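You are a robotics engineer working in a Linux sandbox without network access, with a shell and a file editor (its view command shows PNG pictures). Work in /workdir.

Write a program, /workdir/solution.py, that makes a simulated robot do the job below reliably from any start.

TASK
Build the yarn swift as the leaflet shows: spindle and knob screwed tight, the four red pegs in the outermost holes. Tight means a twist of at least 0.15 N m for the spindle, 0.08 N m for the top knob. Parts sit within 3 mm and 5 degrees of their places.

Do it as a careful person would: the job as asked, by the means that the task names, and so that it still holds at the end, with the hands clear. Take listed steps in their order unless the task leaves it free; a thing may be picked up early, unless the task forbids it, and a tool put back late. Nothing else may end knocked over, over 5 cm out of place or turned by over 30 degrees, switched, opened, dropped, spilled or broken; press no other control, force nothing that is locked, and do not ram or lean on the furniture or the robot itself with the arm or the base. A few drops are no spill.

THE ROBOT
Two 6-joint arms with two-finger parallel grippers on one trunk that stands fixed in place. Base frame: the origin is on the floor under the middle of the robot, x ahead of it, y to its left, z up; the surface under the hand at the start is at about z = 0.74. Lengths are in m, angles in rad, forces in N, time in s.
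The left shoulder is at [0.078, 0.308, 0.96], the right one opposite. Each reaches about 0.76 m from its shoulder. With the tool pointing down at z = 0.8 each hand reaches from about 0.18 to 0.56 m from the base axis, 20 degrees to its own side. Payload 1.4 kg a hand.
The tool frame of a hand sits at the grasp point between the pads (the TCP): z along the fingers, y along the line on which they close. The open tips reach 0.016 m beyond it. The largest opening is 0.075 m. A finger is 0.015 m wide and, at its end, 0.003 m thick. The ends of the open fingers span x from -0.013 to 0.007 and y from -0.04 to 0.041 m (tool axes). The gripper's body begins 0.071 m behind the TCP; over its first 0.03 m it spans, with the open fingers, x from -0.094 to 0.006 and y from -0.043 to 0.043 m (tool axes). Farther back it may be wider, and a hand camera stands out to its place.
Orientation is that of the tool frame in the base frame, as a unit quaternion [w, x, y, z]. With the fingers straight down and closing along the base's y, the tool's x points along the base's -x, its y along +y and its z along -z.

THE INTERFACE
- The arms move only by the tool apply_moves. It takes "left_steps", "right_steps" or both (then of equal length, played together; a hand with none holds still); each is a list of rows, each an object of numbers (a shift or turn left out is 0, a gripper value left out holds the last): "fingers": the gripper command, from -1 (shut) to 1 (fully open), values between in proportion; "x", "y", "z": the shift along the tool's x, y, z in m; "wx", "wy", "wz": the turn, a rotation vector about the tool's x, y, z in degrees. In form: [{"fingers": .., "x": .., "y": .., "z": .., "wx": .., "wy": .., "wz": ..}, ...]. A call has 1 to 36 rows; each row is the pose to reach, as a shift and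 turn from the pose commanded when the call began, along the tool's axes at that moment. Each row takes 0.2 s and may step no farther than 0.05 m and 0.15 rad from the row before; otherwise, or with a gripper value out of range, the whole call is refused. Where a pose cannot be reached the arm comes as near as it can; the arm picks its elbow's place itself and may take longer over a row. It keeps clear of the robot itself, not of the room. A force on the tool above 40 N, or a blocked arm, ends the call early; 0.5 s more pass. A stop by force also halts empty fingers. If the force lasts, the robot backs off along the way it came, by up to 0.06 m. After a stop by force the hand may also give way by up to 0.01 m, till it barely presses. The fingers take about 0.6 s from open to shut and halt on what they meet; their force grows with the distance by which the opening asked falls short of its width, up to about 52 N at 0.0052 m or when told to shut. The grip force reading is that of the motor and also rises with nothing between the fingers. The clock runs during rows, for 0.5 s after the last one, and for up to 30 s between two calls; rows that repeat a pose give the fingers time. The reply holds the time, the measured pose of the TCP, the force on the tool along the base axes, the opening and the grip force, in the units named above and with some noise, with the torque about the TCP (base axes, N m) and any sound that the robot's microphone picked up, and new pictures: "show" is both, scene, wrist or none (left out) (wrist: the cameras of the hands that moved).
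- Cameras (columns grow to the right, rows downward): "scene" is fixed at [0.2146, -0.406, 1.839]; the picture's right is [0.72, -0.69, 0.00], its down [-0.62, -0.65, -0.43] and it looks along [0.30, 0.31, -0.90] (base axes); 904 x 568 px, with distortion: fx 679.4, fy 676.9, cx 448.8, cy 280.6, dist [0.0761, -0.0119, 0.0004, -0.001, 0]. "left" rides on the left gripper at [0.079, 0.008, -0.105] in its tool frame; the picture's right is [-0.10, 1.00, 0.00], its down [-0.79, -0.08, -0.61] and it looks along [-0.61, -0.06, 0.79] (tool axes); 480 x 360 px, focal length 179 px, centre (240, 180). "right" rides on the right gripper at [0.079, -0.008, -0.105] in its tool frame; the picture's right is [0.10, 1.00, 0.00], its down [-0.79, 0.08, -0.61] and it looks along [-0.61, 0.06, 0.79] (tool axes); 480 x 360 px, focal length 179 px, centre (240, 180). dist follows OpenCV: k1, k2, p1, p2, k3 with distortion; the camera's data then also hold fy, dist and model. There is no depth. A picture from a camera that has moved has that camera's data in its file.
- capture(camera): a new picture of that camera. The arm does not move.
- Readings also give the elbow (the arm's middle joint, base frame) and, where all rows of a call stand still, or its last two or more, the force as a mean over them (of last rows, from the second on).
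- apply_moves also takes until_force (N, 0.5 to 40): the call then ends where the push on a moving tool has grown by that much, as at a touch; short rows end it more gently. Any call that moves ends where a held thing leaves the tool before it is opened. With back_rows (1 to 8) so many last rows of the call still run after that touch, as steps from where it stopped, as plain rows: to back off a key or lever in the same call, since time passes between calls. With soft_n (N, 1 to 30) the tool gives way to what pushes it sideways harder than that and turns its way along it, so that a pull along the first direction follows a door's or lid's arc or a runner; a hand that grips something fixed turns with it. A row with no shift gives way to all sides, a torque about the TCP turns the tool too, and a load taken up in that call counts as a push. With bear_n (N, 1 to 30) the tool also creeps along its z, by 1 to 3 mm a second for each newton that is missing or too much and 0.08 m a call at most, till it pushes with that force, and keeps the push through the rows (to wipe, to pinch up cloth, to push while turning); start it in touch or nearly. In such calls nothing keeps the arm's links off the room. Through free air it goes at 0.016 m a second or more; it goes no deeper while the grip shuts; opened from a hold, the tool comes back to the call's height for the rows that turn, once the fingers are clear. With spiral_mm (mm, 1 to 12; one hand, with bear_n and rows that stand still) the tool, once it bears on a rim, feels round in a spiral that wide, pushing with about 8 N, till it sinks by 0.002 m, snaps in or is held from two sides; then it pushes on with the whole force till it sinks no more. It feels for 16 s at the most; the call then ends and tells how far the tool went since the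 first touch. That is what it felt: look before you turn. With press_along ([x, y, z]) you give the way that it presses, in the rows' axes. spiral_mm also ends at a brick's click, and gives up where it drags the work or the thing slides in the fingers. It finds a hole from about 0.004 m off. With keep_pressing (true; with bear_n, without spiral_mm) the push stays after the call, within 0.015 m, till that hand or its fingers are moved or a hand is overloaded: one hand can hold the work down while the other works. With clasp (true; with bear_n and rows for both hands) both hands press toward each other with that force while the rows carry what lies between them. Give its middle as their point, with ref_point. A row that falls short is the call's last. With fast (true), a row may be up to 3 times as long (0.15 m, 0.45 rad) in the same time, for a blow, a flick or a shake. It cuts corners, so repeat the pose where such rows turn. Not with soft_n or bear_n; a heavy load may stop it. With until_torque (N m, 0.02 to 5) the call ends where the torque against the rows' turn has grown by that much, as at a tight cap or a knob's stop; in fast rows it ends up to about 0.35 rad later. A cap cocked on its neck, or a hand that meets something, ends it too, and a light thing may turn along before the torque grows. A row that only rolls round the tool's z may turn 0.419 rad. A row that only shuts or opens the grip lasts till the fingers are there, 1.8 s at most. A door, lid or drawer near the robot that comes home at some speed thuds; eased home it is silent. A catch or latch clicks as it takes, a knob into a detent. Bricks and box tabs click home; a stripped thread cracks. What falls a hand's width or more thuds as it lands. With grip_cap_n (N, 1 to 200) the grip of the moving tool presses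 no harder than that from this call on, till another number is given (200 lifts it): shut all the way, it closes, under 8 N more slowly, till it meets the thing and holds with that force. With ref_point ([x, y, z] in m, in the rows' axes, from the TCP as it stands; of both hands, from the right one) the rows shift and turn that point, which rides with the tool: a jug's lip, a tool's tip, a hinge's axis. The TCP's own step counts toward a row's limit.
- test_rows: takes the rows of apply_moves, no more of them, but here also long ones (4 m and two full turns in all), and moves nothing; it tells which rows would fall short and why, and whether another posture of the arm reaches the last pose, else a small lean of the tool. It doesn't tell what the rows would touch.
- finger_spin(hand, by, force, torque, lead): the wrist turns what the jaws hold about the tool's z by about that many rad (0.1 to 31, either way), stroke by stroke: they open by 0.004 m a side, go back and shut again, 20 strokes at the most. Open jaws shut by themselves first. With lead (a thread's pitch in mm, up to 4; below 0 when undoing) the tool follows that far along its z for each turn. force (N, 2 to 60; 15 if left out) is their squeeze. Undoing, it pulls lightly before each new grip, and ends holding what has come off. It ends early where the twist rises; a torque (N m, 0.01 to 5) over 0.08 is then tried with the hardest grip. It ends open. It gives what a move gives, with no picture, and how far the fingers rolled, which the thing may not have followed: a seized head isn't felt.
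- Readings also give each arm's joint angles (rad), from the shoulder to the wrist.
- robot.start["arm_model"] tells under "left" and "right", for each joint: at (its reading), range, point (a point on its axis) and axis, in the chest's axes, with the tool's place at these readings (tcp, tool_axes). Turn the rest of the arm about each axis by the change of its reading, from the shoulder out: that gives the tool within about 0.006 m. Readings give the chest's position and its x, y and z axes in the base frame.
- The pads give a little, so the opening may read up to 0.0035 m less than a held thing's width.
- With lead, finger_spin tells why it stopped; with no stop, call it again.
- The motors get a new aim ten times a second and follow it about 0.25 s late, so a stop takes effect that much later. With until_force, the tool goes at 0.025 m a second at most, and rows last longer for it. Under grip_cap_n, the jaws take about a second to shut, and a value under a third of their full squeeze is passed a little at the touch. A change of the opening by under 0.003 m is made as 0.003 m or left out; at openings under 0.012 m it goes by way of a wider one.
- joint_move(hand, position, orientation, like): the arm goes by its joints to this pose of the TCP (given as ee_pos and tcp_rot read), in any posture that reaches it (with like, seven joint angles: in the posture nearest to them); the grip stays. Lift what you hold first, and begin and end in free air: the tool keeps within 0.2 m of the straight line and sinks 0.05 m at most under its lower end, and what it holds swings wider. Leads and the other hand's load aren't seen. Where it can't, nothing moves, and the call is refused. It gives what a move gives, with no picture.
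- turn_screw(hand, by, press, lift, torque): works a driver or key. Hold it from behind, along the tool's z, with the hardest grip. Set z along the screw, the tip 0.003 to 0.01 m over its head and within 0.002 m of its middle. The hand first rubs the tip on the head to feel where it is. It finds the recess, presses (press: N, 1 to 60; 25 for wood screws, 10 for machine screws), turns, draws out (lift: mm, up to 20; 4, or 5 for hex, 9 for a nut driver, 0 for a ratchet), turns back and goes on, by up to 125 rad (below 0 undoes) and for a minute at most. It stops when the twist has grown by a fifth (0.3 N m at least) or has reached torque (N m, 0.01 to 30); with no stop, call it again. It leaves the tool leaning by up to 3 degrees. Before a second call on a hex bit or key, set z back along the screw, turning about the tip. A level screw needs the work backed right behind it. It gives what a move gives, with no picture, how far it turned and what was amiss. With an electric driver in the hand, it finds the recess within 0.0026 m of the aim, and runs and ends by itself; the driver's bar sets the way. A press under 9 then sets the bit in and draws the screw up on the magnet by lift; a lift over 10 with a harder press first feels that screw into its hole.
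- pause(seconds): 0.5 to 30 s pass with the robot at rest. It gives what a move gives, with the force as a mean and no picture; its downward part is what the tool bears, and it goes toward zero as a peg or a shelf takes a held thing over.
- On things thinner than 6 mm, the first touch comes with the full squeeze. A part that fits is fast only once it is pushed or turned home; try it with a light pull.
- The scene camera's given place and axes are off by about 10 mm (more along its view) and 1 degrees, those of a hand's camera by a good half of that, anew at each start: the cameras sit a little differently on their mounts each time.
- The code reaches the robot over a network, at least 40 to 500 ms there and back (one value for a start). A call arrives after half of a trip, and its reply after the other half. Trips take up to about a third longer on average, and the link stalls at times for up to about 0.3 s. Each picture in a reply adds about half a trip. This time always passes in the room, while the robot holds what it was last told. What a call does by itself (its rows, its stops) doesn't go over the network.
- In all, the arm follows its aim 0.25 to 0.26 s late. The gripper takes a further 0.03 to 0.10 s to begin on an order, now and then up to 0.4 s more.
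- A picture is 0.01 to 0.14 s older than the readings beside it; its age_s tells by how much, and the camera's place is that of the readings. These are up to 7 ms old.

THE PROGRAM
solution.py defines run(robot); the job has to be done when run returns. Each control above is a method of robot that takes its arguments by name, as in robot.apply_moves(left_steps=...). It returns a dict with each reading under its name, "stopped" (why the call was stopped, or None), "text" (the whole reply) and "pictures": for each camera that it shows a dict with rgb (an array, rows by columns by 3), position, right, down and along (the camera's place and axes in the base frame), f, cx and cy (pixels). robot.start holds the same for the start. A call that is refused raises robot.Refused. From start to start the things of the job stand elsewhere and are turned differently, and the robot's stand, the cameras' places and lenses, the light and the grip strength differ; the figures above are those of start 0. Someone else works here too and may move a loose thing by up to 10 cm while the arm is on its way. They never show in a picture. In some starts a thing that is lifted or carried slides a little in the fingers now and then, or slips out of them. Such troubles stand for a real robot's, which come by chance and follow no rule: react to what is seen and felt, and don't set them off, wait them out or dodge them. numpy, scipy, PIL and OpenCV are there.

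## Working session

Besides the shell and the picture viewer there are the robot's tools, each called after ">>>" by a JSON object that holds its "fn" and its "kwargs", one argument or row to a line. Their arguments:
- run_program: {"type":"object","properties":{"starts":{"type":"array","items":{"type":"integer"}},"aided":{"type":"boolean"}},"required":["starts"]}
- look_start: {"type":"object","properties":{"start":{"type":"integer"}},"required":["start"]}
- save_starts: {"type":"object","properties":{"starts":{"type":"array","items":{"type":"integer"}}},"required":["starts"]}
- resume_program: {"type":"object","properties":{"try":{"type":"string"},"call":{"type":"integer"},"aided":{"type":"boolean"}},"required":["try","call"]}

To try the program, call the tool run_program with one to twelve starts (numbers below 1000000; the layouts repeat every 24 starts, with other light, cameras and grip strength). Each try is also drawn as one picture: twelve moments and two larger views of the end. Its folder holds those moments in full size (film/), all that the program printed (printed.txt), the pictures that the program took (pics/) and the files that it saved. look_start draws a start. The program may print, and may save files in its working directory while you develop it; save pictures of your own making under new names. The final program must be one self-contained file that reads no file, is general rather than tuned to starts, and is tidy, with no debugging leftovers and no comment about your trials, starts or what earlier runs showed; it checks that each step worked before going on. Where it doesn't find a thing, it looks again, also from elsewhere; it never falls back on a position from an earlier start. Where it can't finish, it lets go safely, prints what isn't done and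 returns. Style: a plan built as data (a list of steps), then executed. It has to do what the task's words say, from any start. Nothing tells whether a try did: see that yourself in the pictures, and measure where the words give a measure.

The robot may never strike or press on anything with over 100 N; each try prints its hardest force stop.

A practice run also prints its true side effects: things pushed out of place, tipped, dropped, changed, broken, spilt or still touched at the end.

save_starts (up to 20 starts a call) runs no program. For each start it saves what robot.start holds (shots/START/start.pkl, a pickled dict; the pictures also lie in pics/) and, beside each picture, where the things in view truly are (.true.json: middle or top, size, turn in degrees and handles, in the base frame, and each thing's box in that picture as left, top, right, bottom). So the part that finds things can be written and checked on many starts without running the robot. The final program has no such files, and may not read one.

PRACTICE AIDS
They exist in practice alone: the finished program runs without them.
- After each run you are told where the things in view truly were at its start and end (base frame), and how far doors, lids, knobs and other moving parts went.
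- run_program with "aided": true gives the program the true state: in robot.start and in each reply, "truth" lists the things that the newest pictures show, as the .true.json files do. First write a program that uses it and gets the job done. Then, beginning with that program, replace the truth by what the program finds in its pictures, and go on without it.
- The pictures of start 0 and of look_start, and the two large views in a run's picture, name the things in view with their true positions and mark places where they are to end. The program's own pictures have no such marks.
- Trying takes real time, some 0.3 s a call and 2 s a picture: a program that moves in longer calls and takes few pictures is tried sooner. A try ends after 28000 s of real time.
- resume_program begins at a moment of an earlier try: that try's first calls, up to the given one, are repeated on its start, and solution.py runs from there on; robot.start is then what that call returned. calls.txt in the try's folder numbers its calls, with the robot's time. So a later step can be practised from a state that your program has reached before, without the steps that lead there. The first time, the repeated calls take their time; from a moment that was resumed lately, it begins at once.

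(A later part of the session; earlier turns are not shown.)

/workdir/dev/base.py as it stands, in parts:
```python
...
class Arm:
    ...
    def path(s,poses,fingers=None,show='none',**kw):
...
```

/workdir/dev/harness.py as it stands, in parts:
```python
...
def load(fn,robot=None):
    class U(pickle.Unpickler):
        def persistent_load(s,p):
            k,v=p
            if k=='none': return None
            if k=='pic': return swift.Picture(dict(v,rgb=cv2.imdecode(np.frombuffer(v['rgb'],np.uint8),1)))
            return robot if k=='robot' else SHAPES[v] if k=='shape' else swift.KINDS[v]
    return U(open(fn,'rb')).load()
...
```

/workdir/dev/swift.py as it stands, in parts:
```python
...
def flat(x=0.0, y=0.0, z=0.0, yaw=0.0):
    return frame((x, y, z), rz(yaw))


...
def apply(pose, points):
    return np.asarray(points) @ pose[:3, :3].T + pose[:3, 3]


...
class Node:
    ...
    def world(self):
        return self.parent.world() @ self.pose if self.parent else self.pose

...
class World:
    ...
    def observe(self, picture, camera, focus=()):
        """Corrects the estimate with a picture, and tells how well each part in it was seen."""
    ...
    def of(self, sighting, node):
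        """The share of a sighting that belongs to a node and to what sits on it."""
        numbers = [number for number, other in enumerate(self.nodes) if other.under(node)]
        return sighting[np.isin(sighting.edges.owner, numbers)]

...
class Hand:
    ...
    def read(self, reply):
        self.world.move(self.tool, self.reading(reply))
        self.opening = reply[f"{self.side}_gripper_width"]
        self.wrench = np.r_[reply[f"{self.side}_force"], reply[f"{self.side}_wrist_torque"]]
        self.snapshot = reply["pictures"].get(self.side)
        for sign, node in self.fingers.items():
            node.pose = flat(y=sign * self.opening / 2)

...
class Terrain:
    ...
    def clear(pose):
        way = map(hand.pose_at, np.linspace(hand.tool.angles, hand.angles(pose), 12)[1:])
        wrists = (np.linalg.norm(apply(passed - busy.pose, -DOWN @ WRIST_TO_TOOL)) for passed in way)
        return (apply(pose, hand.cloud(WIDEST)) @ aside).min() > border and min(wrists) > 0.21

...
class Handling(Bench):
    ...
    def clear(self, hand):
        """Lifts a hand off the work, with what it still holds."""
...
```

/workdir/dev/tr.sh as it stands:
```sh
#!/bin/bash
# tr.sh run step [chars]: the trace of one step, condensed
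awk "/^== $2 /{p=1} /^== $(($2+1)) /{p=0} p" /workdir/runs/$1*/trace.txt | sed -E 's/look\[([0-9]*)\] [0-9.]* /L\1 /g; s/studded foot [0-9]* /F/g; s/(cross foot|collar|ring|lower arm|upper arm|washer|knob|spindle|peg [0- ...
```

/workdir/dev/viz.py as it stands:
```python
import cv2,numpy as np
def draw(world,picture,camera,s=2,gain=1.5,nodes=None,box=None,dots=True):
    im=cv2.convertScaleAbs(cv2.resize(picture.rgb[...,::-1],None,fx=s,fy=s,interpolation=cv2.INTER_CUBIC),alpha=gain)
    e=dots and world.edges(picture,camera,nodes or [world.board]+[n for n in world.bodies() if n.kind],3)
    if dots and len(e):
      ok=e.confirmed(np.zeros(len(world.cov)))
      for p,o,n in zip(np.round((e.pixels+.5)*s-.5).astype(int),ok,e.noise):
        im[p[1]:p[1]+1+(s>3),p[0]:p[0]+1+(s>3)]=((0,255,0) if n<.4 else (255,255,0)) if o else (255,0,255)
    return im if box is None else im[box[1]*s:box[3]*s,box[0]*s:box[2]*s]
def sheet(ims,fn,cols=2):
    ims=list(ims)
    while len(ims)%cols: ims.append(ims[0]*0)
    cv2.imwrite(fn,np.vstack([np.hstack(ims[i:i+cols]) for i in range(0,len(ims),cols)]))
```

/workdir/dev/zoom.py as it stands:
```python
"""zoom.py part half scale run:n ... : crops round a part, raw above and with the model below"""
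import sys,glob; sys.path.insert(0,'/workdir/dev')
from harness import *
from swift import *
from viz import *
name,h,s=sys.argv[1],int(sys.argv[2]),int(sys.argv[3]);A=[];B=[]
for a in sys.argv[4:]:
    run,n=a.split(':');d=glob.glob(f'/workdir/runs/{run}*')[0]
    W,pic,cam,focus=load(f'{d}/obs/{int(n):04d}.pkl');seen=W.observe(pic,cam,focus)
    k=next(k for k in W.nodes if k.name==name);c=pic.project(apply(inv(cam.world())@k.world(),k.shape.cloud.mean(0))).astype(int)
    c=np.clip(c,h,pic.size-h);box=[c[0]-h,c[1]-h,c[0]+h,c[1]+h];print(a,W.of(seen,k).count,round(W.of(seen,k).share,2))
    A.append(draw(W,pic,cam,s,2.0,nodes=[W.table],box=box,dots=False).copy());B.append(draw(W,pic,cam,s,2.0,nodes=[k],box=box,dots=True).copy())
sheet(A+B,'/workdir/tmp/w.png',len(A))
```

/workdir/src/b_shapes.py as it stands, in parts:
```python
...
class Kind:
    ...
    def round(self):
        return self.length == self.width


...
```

```bash
cd /workdir; dev/tr.sh 059_start168 14 3500; echo; dev/tr.sh 059_start165 14 1500; echo;  dev/tr.sh 059_start159 14 1800; echo; dev/tr.sh 059_start167 7 1500; echo; dev/tr.sh 059_start170 6 900
```

```text
== 14 put peg 1 into an outermost hole @433 t=1342 carry left 1.33 False; L434 73:0.95 L435 78:0.91 L436 91:0.88 L438 75:0.89 [2,-2,0]t0/1 L439 139:1.00 78:0.83 [-1,-1,0]t0/1 L440 185:0.81 47:1.00 [-1,-1,1]t0/0 STRAYED peg 1; L441 138:1.00 70:0.91 [2,-4,-8]t0/4 witness [9.6,1.3,32.1,6.7,-73.5,0.2]; L442 154:0.94 71:0.77 [1,-4,-8]t4/0 (-0.7,-0.6,14.9); (-0.5,0.9,14.3); (-1.0,-1.0,19.1); (-0.3,0.7,16.1); (-1.1,-1.2,15.3); (-0.4,1.4,16.4); plunge -1.1 1.6N; plunge -5.3 2.0N; plunge -5.8 2.3N; L452 149:0.93 71:0.86 [2,-4,-8]t4/0 (-0.7,-0.5,17.5); (-0.1,-0.7,16.0); (-0.1,-0.2,17.2); plunge -3.6 1.2N; plunge -6.8 2.9N; L461 211:0.64 95:0.19!!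 14 @461 the peg 1 is not where it was in peg>fit>bring>place>seated>sight>expect [([502,-187,755],-140.0,90)]== 14 put peg 1 into an outermost hole @461 t=1398 look[465] 0.87 look[467] 0.89 look[469] 0.91 look[470] 0.88 look[471] 0.87 look[472] 0.89 found peg 1 board [101.7,221.8,0.0]; carry left 1.4 False; L474 97:0.00!! 14 @474 the peg 1 is not where it was in peg>bring>take>reach>sight>expect [([502,-187,755],-140.0,90)]== 14 put peg 1 into an outermost hole @474 t=1427 look[478] 0.85 look[479] 0.87 look[480] 0.92 look[481] 0.91 look[482] 0.79 look[484] 0.89 look[485] 0.95 look[486] 0.96 look[487] 0.86 look[488] 1.00 look[489] 0.82 look[491] 0.86 look[492] 0.86 look[493] 0.88 look[494] 0.76 look[495] 0.79 look[497] 0.87 look[498] 0.78 look[499] 0.92 look[500] 0.90 look[501] 0.81 found peg 1 board [60.0,270.0,0.0]; carry left 1.31 False; L503 82:0.09!! 14 @503 the peg 1 is not where it was in peg>bring>take>reach>sight>expect [([502,-187,755],-140.0,90)]== 14 put peg 1 into an outermost hole @503 t=1489 look[507] 0.84 look[508] 0.86 look[509] 0.91 look[510] 0.93 look[511] 0.80 look[513] 0.90 look[514] 0.94 found peg 1 board [107.2,258.8,0.0]; carry left 1.47 False; L516 69:0.41 L517 88:0.34!! 14 @517 the peg 1 is not where it was in peg>bring>take>reach>sight>expect [([502,-187,755],-140.0,90)] truth [([502,-187,755],-140.0,90)] foot [([406,116,764],-92.0,0)] studd [1,0,0] peg 1 [-17,-5,0]GAVE UP at put peg 1 into an outermost holeLEFT0@10/31s 1@29/69s 2@51/109s 3@175/415s 4@207/520s 5@228/578s 6@258/689s 7@281/767s 8@289/797s 9@302/830s 10@314/912s 11@332/950s 12@425/1321s 13@433/1342s 14@517/1514s


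== 14 put peg 1 into an outermost hole @437 t=1267 carry left 1.63 False; L438 88:0.93 L439 98:0.92 L440 120:0.93 L442 96:0.90 [2,0,0]t0/0 [443] the held thing left the tool!! 14 @444 the peg 1 is not where it was in peg>fit>bring>place>travel>follow>send [([574,220,755],-177.0,90)]== 14 put peg 1 into an outermost hole @444 t=1280 look[447] 0.91 look[448] 0.94 look[449] 0.88 look[450] 0.95 look[451] 0.92 look[452] 0.96 look[453] 0.86 look[455] 0.91 look[456] 0.91 look[457] 0.92 look[458] 0.86 look[460] 0.96 look[461] 0.96 look[462] 0.92 look[463] 0.81 look[464] 0.86 look[465] 0.93 found peg 1 board [130.1,270.1,0.0]; carry left 2.29 False; L466 62:0.94 L467 75:0.93 L468 78:0.97 L470 82:0.83 [1,0,0]t1/1 L471 135:1.00 109:0.92 [-1,0,0]t0/1 L472 199:0.87 58:1.00 [-2,1,1]t0/1 L473 136:1.00 114:0.93 [-2,1,1]t0/1 witness [-0.9,2.2,36.2,12.2,-11.0,0.1]; L474 148:0.98 113:0.92 [-2,1,1]t0/1 (-0.4,-2.0,16.4); (2.0,0.1,17.8); (-0.5,-0.2,13.7); (0.3,-0.0,16.8); plunge -3.0 1.3N; plunge -6.4 1.1N; plunge -10.4 2.7N; L485 235:0.97 114:0.94 left [0.4,-0.4,-0.2,-6.2,-10.7,-0.0] 114 0.94; truth [([422,-68,868],-132.0,0),([574,220,755],-177.0,90)] foot [([431,122,764],-108.0,0)] studd [-1,0,0] peg 1 [-2,0,1]


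== 14 put peg 1 into an outermost hole @392 t=1328 carry left 1.34 False; L393 74:0.91 L394 82:0.94 L395 74:0.96 L397 62:0.65 [0,0,1]t1/4 L398 136:0.99 121:0.36 [0,1,1]t0/4!! 14 @398 the peg 1 is not where it was in peg>fit>bring>place>review>expect [([401,-77,908],-140.0,0)]== 14 put peg 1 into an outermost hole @398 t=1344 L400 98:0.42 [0,0,1]t1/3 L401 59:0.41 [-1,1,1]t3/0 D; 11.0(-0.1,-0.6); D; L404 35:0.26 [-1,0,0]t3/0 1.1(-1.6,-1.3); look[408] 0.92 look[409] 0.93 found peg 1 board [60.0,270.0,0.0]; carry left 1.31 False; L410 75:0.88 L411 83:0.94 L412 86:0.86 L414 57:0.75 [0,0,0]t0/1 L415 134:1.00 99:0.81 [-1,-1,0]t0/1 L416 180:0.86 45:1.00 [0,-1,1]t0/1 L417 133:1.00 99:0.89 [0,-1,0]t0/1 witness [3.4,0.9,42.7,-3.2,-18.1,-0.0]; L418 146:1.00 97:0.82 [0,0,1]t1/1 L419 143:0.97 97:0.87 [0,-1,1]t2/1 L420 142:0.99 97:0.81 [0,-1,0]t1/1 (1.9,0.1,18.6); (-0.9,-0.1,13.5); (0.5,-0.2,20.4); plunge -3.5 0.4N; plunge -7.7 1.6N; L429 218:0.98 107:0.95 left [0.5,1.4,-0.1,13.4,-6.1,0.0] 107 0.95; truth [([397,-74,868],-141.0,0)] foot [([397,115,764],-92.0,0)] studd [-1,-1,-1] peg 1 [0,-1,1]


== 7 lay the upper arm into the lower one @208 t=573 carry left 1.81 False; L209 164:1.00 L210 179:0.99 L211 176:0.90 L213 148:0.94 [0,-1,1]t0/1 L214 317:0.84 118:0.95 [0,0,0]t0/0 L215 294:0.81 117:0.94 [0,-1,0]t1/1 D; 26.3(-1.4,-0.7); D; 17.4(0.1,1.4); D; L219 308:0.21 118:0.93 [-1,0,0]t0/0!! 7 @219 the lower arm is not where it was in fit>bring>place>sink>sight>expect [([484,52,826],-91.0,4)]== 7 lay the upper arm into the lower one @219 t=611 look[222] 0.70 found lower arm studded foot [53.1,1.4,68.2]; carry left 0.77 False; L223 313:0.82 121:0.94 [-1,-1,0]t0/0 L224 304:0.81 119:0.95 [0,-1,0]t0/0 D; 25.1(-0.3,0.5); D; 15.3(0.4,-0.7); D; 8.1(0.7,-0.3); D; L229 325:0.86 112:0.94 [-1,0,0]t1/1 8.4(0.3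,-0.6); P; 8.7(-0.3,0.0); P; L232 320:0.87 109:0.95 [0,-1,0]t0/0 -0.2(-0.4,1.1); L235 459:0.87 138:1.00 left [0.5,-0.7,-0.4,7.3,3.5,-3.2] 138 1.0; truth [([483,53,825],-2.0,0)] foot [([483,52,764],-98.0,0)] studd [0,-1,-1] upper [0,-1,0]


== 6 put the lower arm on @185 t=440 carry left 1.92 False; L187 189:0.99 L188 179:1.00 L189 175:1.00 L191 139:1.00 [-2,0,0]t0/1 [192] the held thing left the tool!! 6 @193 the lower arm is not where it was in mount>fit>bring>place>travel>follow>send [([278,50,757],-90.0,0)]== 6 put the lower arm on @193 t=459 look[197] 0.95 found lower arm board [-153.4,-0.2,0.0]; carry left 1.92 False; L198 265:1.00 L199 177:1.00 L200 176:1.00 L202 141:1.00 [-1,0,0]t0/0 L204 F0.88 187:1.00 [-1,0,0]t2/1 L205 F0.88 190:0.95 [-1,0,0]t1/1 L206 F0.87 191:0.90 [-1,0,0]t1/0 L207 F0.89 191:0.93 [-1,0,0]t0/0 D; 31.7(2.8,-1.7); D; 23.4(3.0,-0.4); D; L211 F0.87 191:0.94 [-1,-1,0]t1/1 22.3(1.5,-2.4); P; 22.2(1.1,-0.3); P; 22.2(1.5,-0.3); R; L215 F0.82 193:0.93 [-1,0,0]t1/1 22.2(0.5,-1.6); P; 19.0(0.3,0.7); D; 10.6(0.0,0.1); D; 3.0(-0.3,0.1); D; L220 F0.94 185:0.95 [-1,0,0]t1/1 0.3(0.6,0.0); L223 F0.89 245:0.95 lef
```

```bash
cd /workdir; export OMP_NUM_THREADS=1 OPENBLAS_NUM_THREADS=1; python3 dev/zoom.py "peg 1" 75 3 059_start168:439 059_start168:441 059_start159:397 059_start159:398; dev/tr.sh 043_start52 "[0-9]*" 10 >/dev/null 2>&1; grep -B3 "left the tool" runs/043_start52/trace.txt | cut -c1-200; grep -A2 "left the tool" runs/043_start52/trace.txt | cut -c1-250
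```

```text
059_start168:439 78 0.83
  STRAYED peg 1;059_start168:441 70 0.91
059_start159:397 62 0.65
059_start159:398 121 0.36
  carry right 1.73 False;   look[12] 0.97 cross foot 157 0.98
   look[13] 0.98 cross foot 167 0.99
   look[14] 0.96 cross foot 167 0.99
   [16] the held thing left the tool
   [16] the held thing left the tool
!! 1 @17 the cross foot is not where it was in fit>bring>take>glide>follow>send [([437, -274, 758], 1.0, 0)]
```

View /workdir/tmp/w.png

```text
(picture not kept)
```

```bash
cd /workdir; sed -n 1,150p src/c_vision.py
```

```text
# ---------------------------------------------------------------------------------------------
# Pictures
# ---------------------------------------------------------------------------------------------

RANDOM = np.random.default_rng(0)


def colour(rgb):
    """Brightness, warmth and greenness, on the scale of COLOURS."""
    red, green, blue = np.moveaxis(np.log(np.maximum(rgb, 0) + 8), -1, 0)
    return np.stack([(red + green + blue) / 3, red - blue, 1.2 * (2 * green - red - blue)], -1)


def ramp(values, low, high):
    return np.clip((values - low) / (high - low), 0, 1)


def lookup(image, pixels, method=cv2.INTER_LINEAR):
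    pixels = pixels.astype(np.float32)
    return cv2.remap(image, pixels[..., 0], pixels[..., 1], method, borderMode=cv2.BORDER_REPLICATE)


class Picture:
    def __init__(self, data):
        self.rgb = data["rgb"].astype(np.float32)
        self.light = self.rgb ** 2 / 255
        self.focal = data["f"]
        self.centre = np.array([data["cx"], data["cy"]]) - 0.5
        self.size = np.array(self.rgb.shape[1::-1])

    def project(self, points):
        return points[..., :2] / np.maximum(points[..., 2:], 1e-6) * self.focal + self.centre

    def rays(self, pixels):
        return np.c_[(pixels - self.centre) / self.focal, np.ones(len(pixels))]

    def holds(self, pixels, border=5):
        return ((pixels > border) & (pixels < self.size - 1 - border)).all(-1)

    @cached_property
    def colours(self):
        """The colour of each pixel, with the tint of the grey things taken out."""
        colours = colour(cv2.GaussianBlur(self.rgb, (0, 0), 1.0))
        tint = np.array([-0.07, 0.02])
        for _ in range(3):
            tint = np.median(colours[(abs(colours[..., 1:] - tint) < [0.3, 0.2]).all(-1)][:, 1:], 0)
        return (colours - np.r_[0, tint]).astype(np.float32)

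    def likeness(self, material):
        """How much each pixel looks like the material, and whether it tells at all."""
        bright, warm, green = np.moveaxis(self.colours, -1, 0)
        wood, tells = ramp(warm, 0.25, 0.45), np.ones_like(warm)
        if material == TABLE:
            return ramp(green, 0.12, 0.3) * (1 - wood), 1 - wood
        if material == BRASS:
            return ramp(warm, 0.4, 0.7) * ramp(green, 0.25, 0.45), tells
        if material == WHITE:
            return bright / 0.8, 1 - wood
        if material == BLACK:
            return np.minimum(warm, 0.1) * 2 - bright / 0.8, 1 - wood
        if material == PINE:
            return wood * ramp(green, 0.01, 0.09) * ramp(green, 0.6, 0.4), tells
        return wood * ramp(green, 0.06, -0.02) * ramp(green, -0.4, -0.25), tells


@dataclass
class Edges:
    """Points on the predicted edges in a picture, and the real edges found across each."""
    owner: np.ndarray
    along: np.ndarray       # the point's x in the frame of its owner
    mark: np.ndarray        # whether its edge runs across that x, so that it fixes a bar lengthwise
    crease: np.ndarray      # whether it lies between two faces of its owner
    pixels: np.ndarray
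    normals: np.ndarray
    slopes: np.ndarray      # how far each state of the filter shifts the point, in pixels
    noise: np.ndarray
    weight: np.ndarray
    places: np.ndarray      # half-pixel steps across the edge, refined at the real edges
    strength: np.ndarray

    @classmethod
    def none(cls, states):
        return cls(np.zeros(0, int), np.zeros(0), *np.zeros((2, 0), bool), *np.zeros((2, 0, 2)),
                   np.zeros((0, states)), *np.zeros((2, 0)), *np.zeros((2, 0, 1)))

    def __len__(self):
        return len(self.owner)

    def __getitem__(self, chosen):
        return Edges(*(values[chosen] for values in vars(self).values()))

    def nearest(self, shift, blur):
        """The place of the best real edge near each shifted point, and how well it fits."""
        fit = self.strength * np.exp(-0.5 * ((self.places - shift[:, None]) / blur) ** 2)
        best = np.arange(len(self)), fit.argmax(1)
        return self.places[best], fit[best]

    def confirmed(self, step):
        return self.nearest(self.slopes @ step, 0.4 + self.noise[:, None])[1] > 0.35

    def search(self, cov, start):
        """The likely change of the state that lays most points on real edges, and their number."""
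        root = np.linalg.cholesky(cov + 1e-14 * np.eye(len(cov)))
        effect = self.slopes @ root
        basis = root @ np.linalg.eigh(effect.T @ effect)[1][:, -7:]
        effect, shift = self.slopes @ basis, self.slopes @ start
        span = self.places.shape[1]
        steps = (np.arange(span) - span // 2) / 2
        rows = np.arange(len(self)) * (span + 2)
        best, mean, scatter = np.zeros(7), np.zeros(7), 1.5 * np.eye(7)
        first = np.clip(np.sqrt((effect ** 2).sum(1).mean()) / 2, 0.6, 4)
        for blur in np.geomspace(first, 0.6, int(3 + 2.5 * first)):
            kernel = np.exp(-0.5 * ((steps[:, None] - steps) / blur) ** 2)
            table = np.pad(np.minimum(self.strength @ kernel, 1), ((0, 0), (1, 1))).ravel()
            trials = np.vstack([0 * best, best, RANDOM.multivariate_normal(mean, scatter, 250)])
            columns = np.clip(2 * (shift + trials @ effect.T) + span // 2 + 1.5, 0, span + 1).astype(int)
            scores = table[rows + columns].sum(1) - 0.5 * (trials ** 2).sum(1)
            elite = trials[np.argsort(-scores)[:25]]
            scatter = 0.25 * scatter + 0.75 * (elite - mean).T @ (elite - mean) / len(elite)
            best, mean = elite[0], elite.mean(0)
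        step, _ = self.solve(cov, -start, start + basis @ best)
        return step, self.nearest(self.slopes @ step, 0.25 + self.noise[:, None])[1].sum()

    def solve(self, cov, gone, step):
        """A robust Kalman update from step on, for a state that lies by gone off its prior mean."""
        for blur in (1.0, 0.7, 0.5, 0.4):
            places, fit = self.nearest(self.slopes @ step, blur + self.noise[:, None])
            weighted = self.slopes.T * (self.weight * fit)
            after = np.linalg.solve(np.eye(len(cov)) + cov @ weighted @ self.slopes, cov)
            step = after @ (weighted @ (places + self.slopes @ gone)) - gone
        return step, (after + after.T) / 2


def scan(picture, pixels, normals, materials, sides, reach):
    """Looks across predicted edges for real ones with the right change of colour."""
    steps = np.arange(-2 * reach - 5, 2 * reach + 6) / 2
    grid = pixels[:, None] + steps[:, None] * normals[:, None]
    along = (normals[:, ::-1] * [1, -1])[:, None]
    light = sum(lookup(picture.light, grid + k * along, cv2.INTER_CUBIC) for k in (-1, 0, 1)) / 3
    pairs = (light[:, 1:] + light[:, :-1]) / 2
    rise = np.linalg.norm(pairs[:, 5:-2] - pairs[:, 2:-5], axis=2)
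    before, here, after = rise[:, :-2], rise[:, 1:-1], rise[:, 2:]
    places = steps[5:-5] + np.clip((before - after) / np.minimum(before - 2 * here + after, -1e-6), -1, 1) / 4
    shades = colour(np.sqrt(255 * np.maximum(pairs, 0)))
    change = shades[:, 9:] - shades[:, :-9]
    expected = COLOURS[materials[1]] - COLOURS[materials[0]]
    expected[:, 0] -= sides[1] * 1.0 - sides[0]
    hue = (expected[:, 1:] ** 2).sum(1, keepdims=True)
    by_hue = ramp((change[..., 1:] * expected[:, None, 1:]).sum(2) / np.maximum(hue, 1e-6), 0.15, 0.4)
    by_shade = ramp(change[..., 0] * np.sign(expected[:, :1]), 0.08, 0.3)
```

```bash
cd /workdir; export OMP_NUM_THREADS=1 OPENBLAS_NUM_THREADS=1; sed -n 1,40p src/b_shapes.py; cat > dev/t_peg.py <<'P'
"""offline: all looks at a held peg: share, strays and error against the truth"""
import sys,glob,re,os;sys.path.insert(0,'/workdir/dev')
from harness import *
import swift as S
msgs=[];S.TRACE=lambda *a:msgs.extend(a)
rows=[]
for d in sorted(sum([glob.glob(f'/workdir/runs/{a}*') for a in sys.argv[1:]],[])):
    t=open(d+'/trace.txt').read();T={};B=None
    for n,name,kw,r in pickle.load(open(d+'/log.pkl','rb')):
        tr=r.get('truth') or [];tr=tr['things'] if isinstance(tr,dict) else tr
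        T[n]=[x['centre'] for x in tr if x['name']=='skein peg']
        for x in tr:
            if x['name']=='work board' and B is None: B=S.flat(*x['centre'][:2],.748,(x['yaw']+90)*S.DEG)
    for n in re.findall(r'look\[(\d+)\][^\n]* peg \d \d+ [\d.]+ err',t):
        W,pic,cam,focus=load(f'{d}/obs/{int(n):04d}.pkl');p=focus[-1];msgs.clear()
        if cam.parent is not p.parent or not T.get(int(n)): continue
        before=p.pose;seen=W.observe(pic,cam,focus)
        c=S.apply(B@p.world(),(0,0,.048));e=min((c-x for x in T[int(n)]),key=np.linalg.norm)*1e3
        mv=np.linalg.norm((before-p.pose)[:3,3])*1e3
        rows.append((W.of(seen,p).share,np.linalg.norm(e),mv))
        if mv>3.5 or W.of(seen,p).share<.6: print(d[-12:],n,W.of(seen,p).count,round(W.of(seen,p).share,2),'moved %.1f'%mv,e.round(0),*msgs)
rows=np.array(rows);print(len(rows),'share',np.percentile(rows[:,0],[1,5,25,50]).round(2),'err',np.percentile(rows[:,1],[50,90,99]).round(1))
P
time python3 dev/t_peg.py 059_ 054_start144 057_start144
```

```text
# ---------------------------------------------------------------------------------------------
# Shapes
# ---------------------------------------------------------------------------------------------

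UNKNOWN, FELT, TABLE, PINE, WALNUT, RED, WHITE, BRASS, BLACK, STEEL, SHEEN, HOLE, GRIPPER = range(13)
# Brightness, warmth and greenness of each material against the felt, on a logarithmic scale.
COLOURS = np.array([[0, 0, 0], [0, 0, 0], [0.2, 0.13, 0.45], [0.45, 0.65, 0.18], [-0.1, 0.7, -0.05],
                    [-0.1, 1.05, -0.8], [0.85, 0.2, 0.05], [0.2, 1.25, 0.9], [-0.6, 0.1, 0],
                    [0, 0.1, 0], [0.5, 0.1, 0], [-2, 0, 0], [-2, 0.05, 0]])
OUTER_HOLE, HOLE_PITCH = 0.19, 0.035


class Shape:
    """The convex solids and the sharp edges of a thing, given in mm in its own frame."""

    def __init__(self):
        self.lofts, self.cones, self.holes, self.lines, self.solids = [], [], [], [], []

    def line(self, *corners):
        for start, end in zip(corners, corners[1:]):
            self.lines.append(self.dotted(np.array(start) * MM, np.array(end) * MM))
        return self

    @staticmethod
    def dotted(start, end):
        count = max(1, int(np.linalg.norm(end - start) / MM))
        step = (end - start) / count
        return start + np.outer(np.arange(count) + 0.5, step), np.tile(step, (count, 1))

    def circle(self, x, z, radius):
        count = 4 * max(8, int(1.5 * radius))
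        for quarter in np.split((np.arange(count) + 0.5) * 2 * np.pi / count, 4):
            c, s = radius * np.cos(quarter), radius * np.sin(quarter)
            self.lines.append((np.c_[x + c, s, z + 0 * c] * MM, np.c_[-s, c, 0 * c] * 2 * np.pi / count * MM))
        return self

    def loft(self, low, high, material):
        """The solid between two level rectangles, each given as (x0, x1, y0, y1, z)."""
        low, high = np.array(low) * MM, np.array(high) * MM
        signs = np.array([-1, 1, -1, 1])
054_start144 454 61 0.38 moved 0.0 [1. 2. 2.]
054_start144 475 74 0.58 moved 0.0 [ 2.  1. -0.]
054_start144 479 89 0.57 moved 0.0 [ 1.  2. -4.]
054_start144 484 89 0.49 moved 0.0 [ 1.  2. -4.]
054_start144 489 89 0.36 moved 0.0 [ 1.  2. -4.]
054_start144 494 82 0.54 moved 0.0 [ 2. -1. -4.]
054_start144 497 71 0.54 moved 0.0 [ 2. -1. -4.]
054_start144 501 71 0.55 moved 0.0 [ 2. -0. -4.]
054_start144 506 74 0.58 moved 0.1 [ 1. -1. -2.]
054_start144 510 69 0.48 moved 0.0 [ 1. -1. -2.]
054_start144 521 66 0.59 moved 0.0 [1. 1. 1.]
054_start144 523 65 0.58 moved 1.0 [1. 2. 1.]
054_start144 525 69 0.54 moved 0.0 [ 2.  0. -5.]
057_start144 438 65 0.54 moved 0.0 [1. 2. 1.]
059_start159 398 121 0.37 moved 0.0 [-0.  1.  1.]
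059_start159 400 98 0.42 moved 0.0 [-0. -0.  1.]
059_start159 401 59 0.41 moved 0.0 [-1.  1.  1.]
059_start159 404 35 0.26 moved 0.0 [-1.  0.  0.]
059_start159 439 82 0.57 moved 0.0 [-0. -0.  1.]
059_start168 441 70 0.91 moved 11.6 [ 2. -4. -8.] STRAYED peg 1
059_start170 422 64 0.56 moved 0.0 [-1.  0.  1.]
247 share [0.37 0.55 0.77 0.87] err [1.3 3.5 7.2]
real	0m30.518s
user	0m30.377s
sys	0m0.100s
```

```bash
cd /workdir && ls && wc -l src/*.py && cat src/g_skills.py
```

```text
build.sh
dev
pics
runs
shots
solution.py
src
start0
tmp
   165 src/a_geometry.py
   235 src/b_shapes.py
   566 src/c_vision.py
   161 src/d_hands.py
   209 src/e_planning.py
   214 src/f_bench.py
   336 src/g_skills.py
   242 src/h_steps.py
  2128 total

# ---------------------------------------------------------------------------------------------
# Handling
# ---------------------------------------------------------------------------------------------

# Ways for a part on its way down, from the height that it has got to.
DESCENT = np.outer([-2, -5, -8, -10], UP) * MM
PECK = np.outer([2, 3.5, 3.5, 2, 0, -2, -4, -6], UP) * MM
RUB = np.array([rz(4 * phase) @ (4 * np.sin(phase), 0, -3) for phase in np.linspace(0, np.pi, 21)]) * MM
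EMPTY = 4 * MM      # fingers that shut farther than this hold nothing


def pinch(part):
    """The middle of the grip on a held part, in the part's frame, with its y along the fingers' closing line."""
    across = part.pose[1, :3]
    heading = np.arctan2(-across[0], across[1])
    if part.kind.round:
        return flat(z=part.kind.grip.waist * MM, yaw=heading)
    return flat(inv(part.pose)[0, 3], 0, part.kind.grip.waist * MM, heading - wrap(heading, np.pi))


def squared(part):
    """The pose in the tool that a part takes when the fingers close on it."""
    middle = part.pose @ pinch(part)
    turn = cv2.Rodrigues(np.cross(middle[:3, 1], (0, 1, 0)))[0]
    return frame(middle[:3, 3] * [1, 0, 1], turn @ middle[:3, :3]) @ inv(pinch(part))


def wavering(part, along, down, swing):
    """The covariance of a held part that may shift by so many mm and swing by so many degrees between the fingers."""
    axes = adjoint(pinch(part))
    return axes @ doubt(along, 0, down, 0, swing, 0) @ axes.T


def slides(part):
    """The poses in the tool that a held part may come to by sliding down and swinging between the fingers."""
    down, grip = -part.parent.world()[2, :3] * [1, 0, 1], pinch(part)
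    return [frame(down * way * MM) @ part.pose @ grip @ frame(rotation=ry(swing * DEG)) @ inv(grip)
            for way, swing in product((0, 8, 16, 24), [0] if part.kind.round else [0, -12, 12]) if way or swing]


class Handling(Bench):
    """Takes parts, carries them and sets them down."""

    def expect(self, *nodes):
        """Checks that the last picture shows these parts about where they are thought to be."""
        for node in nodes:
            if node.kind and self.seen(node).missing(node.kind):
                raise Lost(node)

    def sight(self, hand, part, *others):
        """Looks at a part and at what it goes with; whatever of them is not in the fingers has to show."""
        self.look(hand, *others, part)
        self.expect(*[node for node in (part, *others) if node is not hand.held])

    def review(self, hand, *others):
        """Looks at a part that has been carried: it may have slid or swung in the fingers on the way."""
        part = hand.held
        part.stray = wavering(part, 1.2, 5, 8)
        self.look(hand, *others, part)
        if min(self.seen(part).share, self.seen(part).marks.share) < 0.6:
            self.reconsider(hand, part, slides(part), part.stray)
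        self.expect(part, *others)

    def reconsider(self, hand, part, poses, cov):
        """Moves the estimate of a part to one of some other poses, if that suits the last picture much better."""
        world, picture = self.world, self.picture
        _, now = world.try_at(picture, hand.camera, part, part.parent, part.pose, cov / 100)
        pose, best = world.best_of(picture, hand.camera, part, part.parent, poses, cov)
        apart = abs(apply(pose, part.shape.corners) - apply(part.pose, part.shape.corners)).max() > 5 * MM
        if apart and best.convincing(part.kind) and best.merit > now.merit + 20 + 0.7 * now.marks.count:
            TRACE("RECONSIDERED", part.name, twist(inv(part.pose) @ pose), now.merit, best.merit)
            steady, part.steady, part.pose = part.steady, False, pose
            world.cov = world.widened(world.cov, part, cov / 4)
            self.sighting = world.observe(picture, hand.camera, [part])
            part.steady = steady

    def reach(self, hand, part, hold, grip):
        """Brings the open fingers round a part from above, to the pose hold in its frame."""
        top = part.shape.cloud[:, 2].max() - grip.tips * MM
        self.travel(hand, raised(part.world() @ hold, top + 0.05), grip.opening)
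        self.sight(hand, part)
        if part.name in ARMS and part.parent is self.world.board:
            self.reconsider(hand, part, look_alikes(part.pose), doubt(5, 2, 0.5, 0.2, 0.2, 1))
        hand.glide(within_reach(hand, raised(part.world() @ hold, top + 0.008)), 0.06, show="wrist")
        self.sight(hand, part)
        hand.glide(part.world() @ hold, np.clip(2 * top, 0.015, 0.06), show="wrist")
        self.sight(hand, part)

    def shut(self, hand, part, hold, grip):
        """Corrects the pose of the fingers round a part and closes them on it."""
        for _ in range(3):
            miss = (hand.pose - part.world() @ hold)[:3, 3]
            if np.hypot(*miss[:2]) < 2 * MM and abs(miss[2]) < np.clip(grip.tips, 1.2, 2.2) * MM:
                break
            hand.land(part.world() @ hold)
        hand.grip(0)
        if not grip.fits(hand.opening):
            raise Trouble(f"the fingers did not close on the {part.name}")

    def take(self, hand, part, pose):
        """Grips a part, which centres it between the fingers, and lifts it a little."""
        world, hold = self.world, inv(part.world()) @ pose
        self.reach(hand, part, hold, part.kind.grip)
        self.shut(hand, part, hold, part.kind.grip)
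        if part.parent is world.board:
            self.homes[part], hand.source = part.pose, hand.pose
        world.reparent(part, hand.tool)
        part.pose = squared(part)
        hand.held, axes = part, adjoint(pinch(part))
        world.cov = world.widened(world.cov, part, axes @ doubt(0.4, 0.7, 0.7, 1, 1, 1) @ axes.T)
        hand.glide(raised(hand.pose, 0.025), 0.06, show="wrist")
        self.review(hand)
        part.steady = part.kind.round

    def witness(self, hand, joint):
        """Measures the held part anew with both cameras, as one alone hardly tells how far away it is."""
        part, other = joint.part, self.other(hand)
        pose = side_vantage(other, hand, part.world()[:3, 3])
        if pose is None:
            return
        if np.linalg.norm((pose - other.pose)[:3, 3]) > 0.05:
            with suppress(Trouble):
                other.follow(way_to(other, pose), opening=WIDEST, show="wrist")
        self.world.cov, part.steady = self.world.widened(self.world.cov, part, part.stray / 4), False
        self.look(other, joint.base, part)
        self.sight(hand, part, joint.base)
        part.steady = part.kind.round
        TRACE("witness", joint.misfit())

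    def poise(self, hand, joint, height):
        """Brings the held part to rest at some height over its seat."""
        for _ in range(4):
            hand.glide(joint.over(height), 0.06, show="wrist")
            self.sight(hand, joint.part, joint.base)
            if np.linalg.norm(joint.aside()) < 2 * MM and np.linalg.norm(joint.misfit()[3:]) < DEG:
                break

    def gauge(self, hand, joint):
        """Rests the held part off-centre on the tip of its thread; returns the height that it has there.

        If that is not as expected, the part hangs lower or higher in the fingers than the pictures have told.
        """
        part = joint.part
        beside, height = 6.5 * MM * hand.pose[:3, 1] * [1, 1, 0], np.inf
        hand.glide(joint.over(joint.hover + 6 * MM, beside), 0.06)
        while height - joint.misfit()[2] > 2 * MM:
            height = joint.misfit()[2]
            if height < -joint.tip:
                raise Lost(part)
            hand.follow(hand.angles(np.array([joint.over(height + z, beside) for z in DESCENT[:, 2]])), 0)
            TRACE("G%.1f" % (joint.misfit()[2] * 1e3))
        part.stray = wavering(part, 2, 0, 3)
        if abs(joint.misfit()[2] - joint.tip) > 2.5 * MM:
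            part.pose = part.pose @ flat(z=joint.tip - joint.misfit()[2])
            TRACE("REGAUGED")
        self.sight(hand, part, joint.base)
        height = joint.misfit()[2]
        TRACE("gauged", joint.misfit())
        hand.glide(raised(hand.pose, 6 * MM), 0.06)
        return height

    def sink(self, hand, joint):
        """Lowers the held part onto its seat. Wherever it catches, it is set down anew and rubbed about."""
        drift, stalls = np.zeros(3), 0
        joint.part.stray = wavering(joint.part, 1.2, 5, 3 if joint.part.kind.round else 8)
        near = self.gauge(hand, joint) - 2.7 * MM if joint.tip else joint.near
        ahead = unit(np.cross(hand.pose[:3, 1], UP)) * bool(joint.tip)

        def gap():
            """How far the part, or else the fingertips, can still go down."""
            tips = apply(inv(joint.goal()) @ hand.pose, hand.cloud(hand.opening))[:, 2].min()
            return min(joint.misfit()[2], tips - MM)

        self.poise(hand, joint, joint.hover)
        for _ in range(100):
            if stalls > 30 or joint.tip and gap() < near - 5.5 * MM:
                break
            if gap() < near + 3.5 * MM * (stalls > 1 and not joint.tip):
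                return
            height = joint.misfit()[2]
            probe = rz(2.4 * stalls)[0] * 0.4 * MM * np.sqrt(np.clip(stalls - 2, 0, 14))
            probe += 1.5 * (probe @ ahead) * ahead
            way = DESCENT if not stalls else RUB if stalls % 3 == 0 else PECK
            poses = [joint.over(max(height + z, -6 * MM), (x, y, 0) + probe - drift) for x, y, z in way]
            hand.follow(hand.angles(np.array(poses)), 0)
            TRACE("D" if way is DESCENT else "R" if way is RUB else "P")
            stalls = 0 if abs(joint.misfit()[2] - height) > 2.5 * MM else stalls + 1
            if stalls % 12 == 7:
                self.witness(hand, joint)
            elif stalls % 3 == 1 or gap() < near:
                self.sight(hand, joint.part, joint.base)
            if stalls:
                drift = np.clip(drift + max(1 / (stalls + 1), 0.2) * (joint.aside() - probe), -3 * MM, 3 * MM)
            TRACE("%.1f(%.1f,%.1f)" % (gap() * 1e3, *joint.aside()[:2] * 1e3))
        raise Trouble(f"the {joint.part.name} does not go home")

    def plunge(self, hand, joint):
        """Lines the held peg up with its hole and pushes it in.

        The arm dips under the peg either way, but the peg gets deep under its seat only if it is in the hole.
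        """
        for attempt in range(18):
            if attempt % 3 == 0:
                self.witness(hand, joint)
                self.poise(hand, joint, joint.hover + 3 * MM)
            for _ in range(6):
                hand.land(joint.over(joint.hover))
                TRACE("(%.1f,%.1f,%.1f)" % tuple(joint.misfit()[:3] * 1e3))
                if np.linalg.norm(joint.aside()) < 0.6 * MM:
                    break
            height, depth = joint.misfit()[2], -4 * MM
            for _ in range(4):
                hand.follow(hand.angles(np.array([joint.over(z) for z in np.arange(depth, height, 2.5 * MM)[::-1]])), 0)
                height, before = joint.misfit()[2], height
                TRACE("plunge %.1f %.1fN" % (height * 1e3, hand.wrench[2]))
                if height < -6.5 * MM:
                    hand.glide(joint.over(0), 0.03)
                    return
                if before - height < 2 * MM:
                    break
                depth = max(height - 8 * MM, depth - 4.5 * MM)
            hand.glide(joint.over(joint.hover + 5 * MM), 0.06, show="wrist")
            self.world.loosen(self.parts["lower arm"], spread(0.3, 0.3, 0, 0.1, 0.1, 1))
            self.sight(hand, joint.part, joint.base)
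        raise Trouble(f"the {joint.part.name} does not go home")

    def release(self, hand, base):
        """Takes the strain off the held part, leaves it on base and backs off to where the fingers are over it."""
        part = hand.held
        hand.relax()
        self.world.reparent(part, base)
        hand.held = None
        self.withdraw(hand, part, part.kind.grip)

    def withdraw(self, hand, part, grip):
        hand.grip(grip.opening)
        top = part.shape.cloud[:, 2].max() - grip.tips * MM
        hand.glide(within_reach(hand, raised(hand.pose, top + 0.015)), 0.06, show="wrist")

    def seated(self, hand, joint):
        """Checks that a part is on its seat; if so, it is taken to be there from now on."""
        part, base, world = joint.part, joint.base, self.world
        goal, tilt = inv(base.world()) @ joint.goal(), 4 if part.kind.material == BRASS else 1
        world.reset(part, base, raised(goal, joint.near / 2), spread(0.6, 0.6, 2.5, tilt, tilt, 2))
        part.stray = doubt(2, 2, 4, 1, 1, 3)
        self.sight(hand, part, base)
        miss = joint.misfit()
        TRACE("left", miss, self.seen(part).count, round(self.seen(part).share, 2))
        if np.hypot(*miss[:2]) > 2.5 * MM or miss[2] > joint.near + 0.7 * MM:
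            return False
        if part.kind.material == STEEL and self.seen(part).share < 0.45:
            return False
        height = miss[2] if joint.near > 5 * MM else 0
        sigmas = spread(0.3, 0.3, 0.1 + 0.1 * abs(height) / MM, 0.1, 0.1, 1)
        world.reset(part, base, goal @ flat(z=height, yaw=miss[5]), sigmas)
        part.stray = doubt(0, 0, 0, 0, 0, 8) if part.name == "lower arm" else None
        part.play = None if part.kind.round else spread(0.05, 0.05, 0, 0.02, 0.02, 0.4)
        return True

    def place(self, hand, put, joint):
        """Carries the held part to its seat, where the tool has the pose put, and leaves it there."""
        part, base = joint.part, joint.base
        self.travel(hand, within_reach(hand, raised(put, joint.hover + 0.012 + SAG)))
        self.review(hand, base)
        (self.plunge if part.name in PEGS and base.kind else self.sink)(hand, joint)
        self.release(hand, base)
        if base is self.world.board:
            self.rest(part, joint.goal(), 2, 1)
        elif not self.seated(hand, joint):
            raise Trouble(f"the {part.name} does not sit right")

    def bring(self, joint):
        """Takes a part to its seat, by way of a free place on the board if it needs another grip."""
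        part = joint.part
        brought = part.parent is joint.base and joint.misfit()[2] < joint.near + 3 * MM
        if brought and self.seated(self.regard(part), joint):
            return
        for _ in range(4):
            carry, stop = route(self.hands, part, joint.base.world() @ joint.seat, joint.hover)
            TRACE("carry", carry.hand.side, round(carry.strain, 2), stop is not None and stop[:2, 3] * 1e3)
            if carry.hand.held is not part:
                self.take(carry.hand, part, carry.take)
            if stop is None:
                self.place(carry.hand, carry.put, joint)
                return
            self.place(carry.hand, carry.put, Joint(part, self.world.board, stop, 0.008))
        raise Trouble(f"no hand can bring the {part.name} to its place")

    def restore(self, part):
        """Brings a part back to its seat if it has been found off it; tells whether it had to."""
        joint = self.joints[part]
        if joint.part.parent is joint.base:
            return False
        self.bring(joint)
        return True

    def set_down(self, hand):
        """Puts the held part back where it was taken, by feel if it cannot be done by sight."""
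        part, board = hand.held, self.world.board
        try:
            self.place(hand, hand.source, Joint(part, board, self.homes[part], 0.02))
        except Trouble:
            if hand.held:
                self.travel(hand, within_reach(hand, raised(hand.source, 0.04)))
                hand.glide(hand.source, 0.03, bias=0)
                self.release(hand, board)
        self.lose(part)

    def clear(self, hand):
        """Lifts a hand off the work, with what it still holds."""
        if hand.held and hand.opening < EMPTY:
            self.lose(hand.held)
            hand.held = None
        if not hand.held:
            hand.grip(min(hand.opening + PLAY, WIDEST))
        if hand.pose[2, 3] < 0.17:
            hand.glide(within_reach(hand, raised(hand.pose, 0.06)), 0.06)

    def recover(self, trouble, afresh):
        """Gets the hands clear after some trouble, and finds again what has been lost.

        A held part is kept, unless it is to be taken afresh, is not seen or is in the way of a search.
        """
        lost = trouble.part if isinstance(trouble, Lost) else None
        if lost and lost not in [hand.held for hand in self.hands]:
            self.lose(lost)
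        for hand in self.hands:
            self.clear(hand)
        for hand in self.hands:
            if hand.held and self.missing():
                self.search(hand)
            if hand.held and (afresh or hand.held is lost or self.missing()):
                self.set_down(hand)
        if self.missing():
            self.find(self.missing()[0].world()[:2, 3])
```

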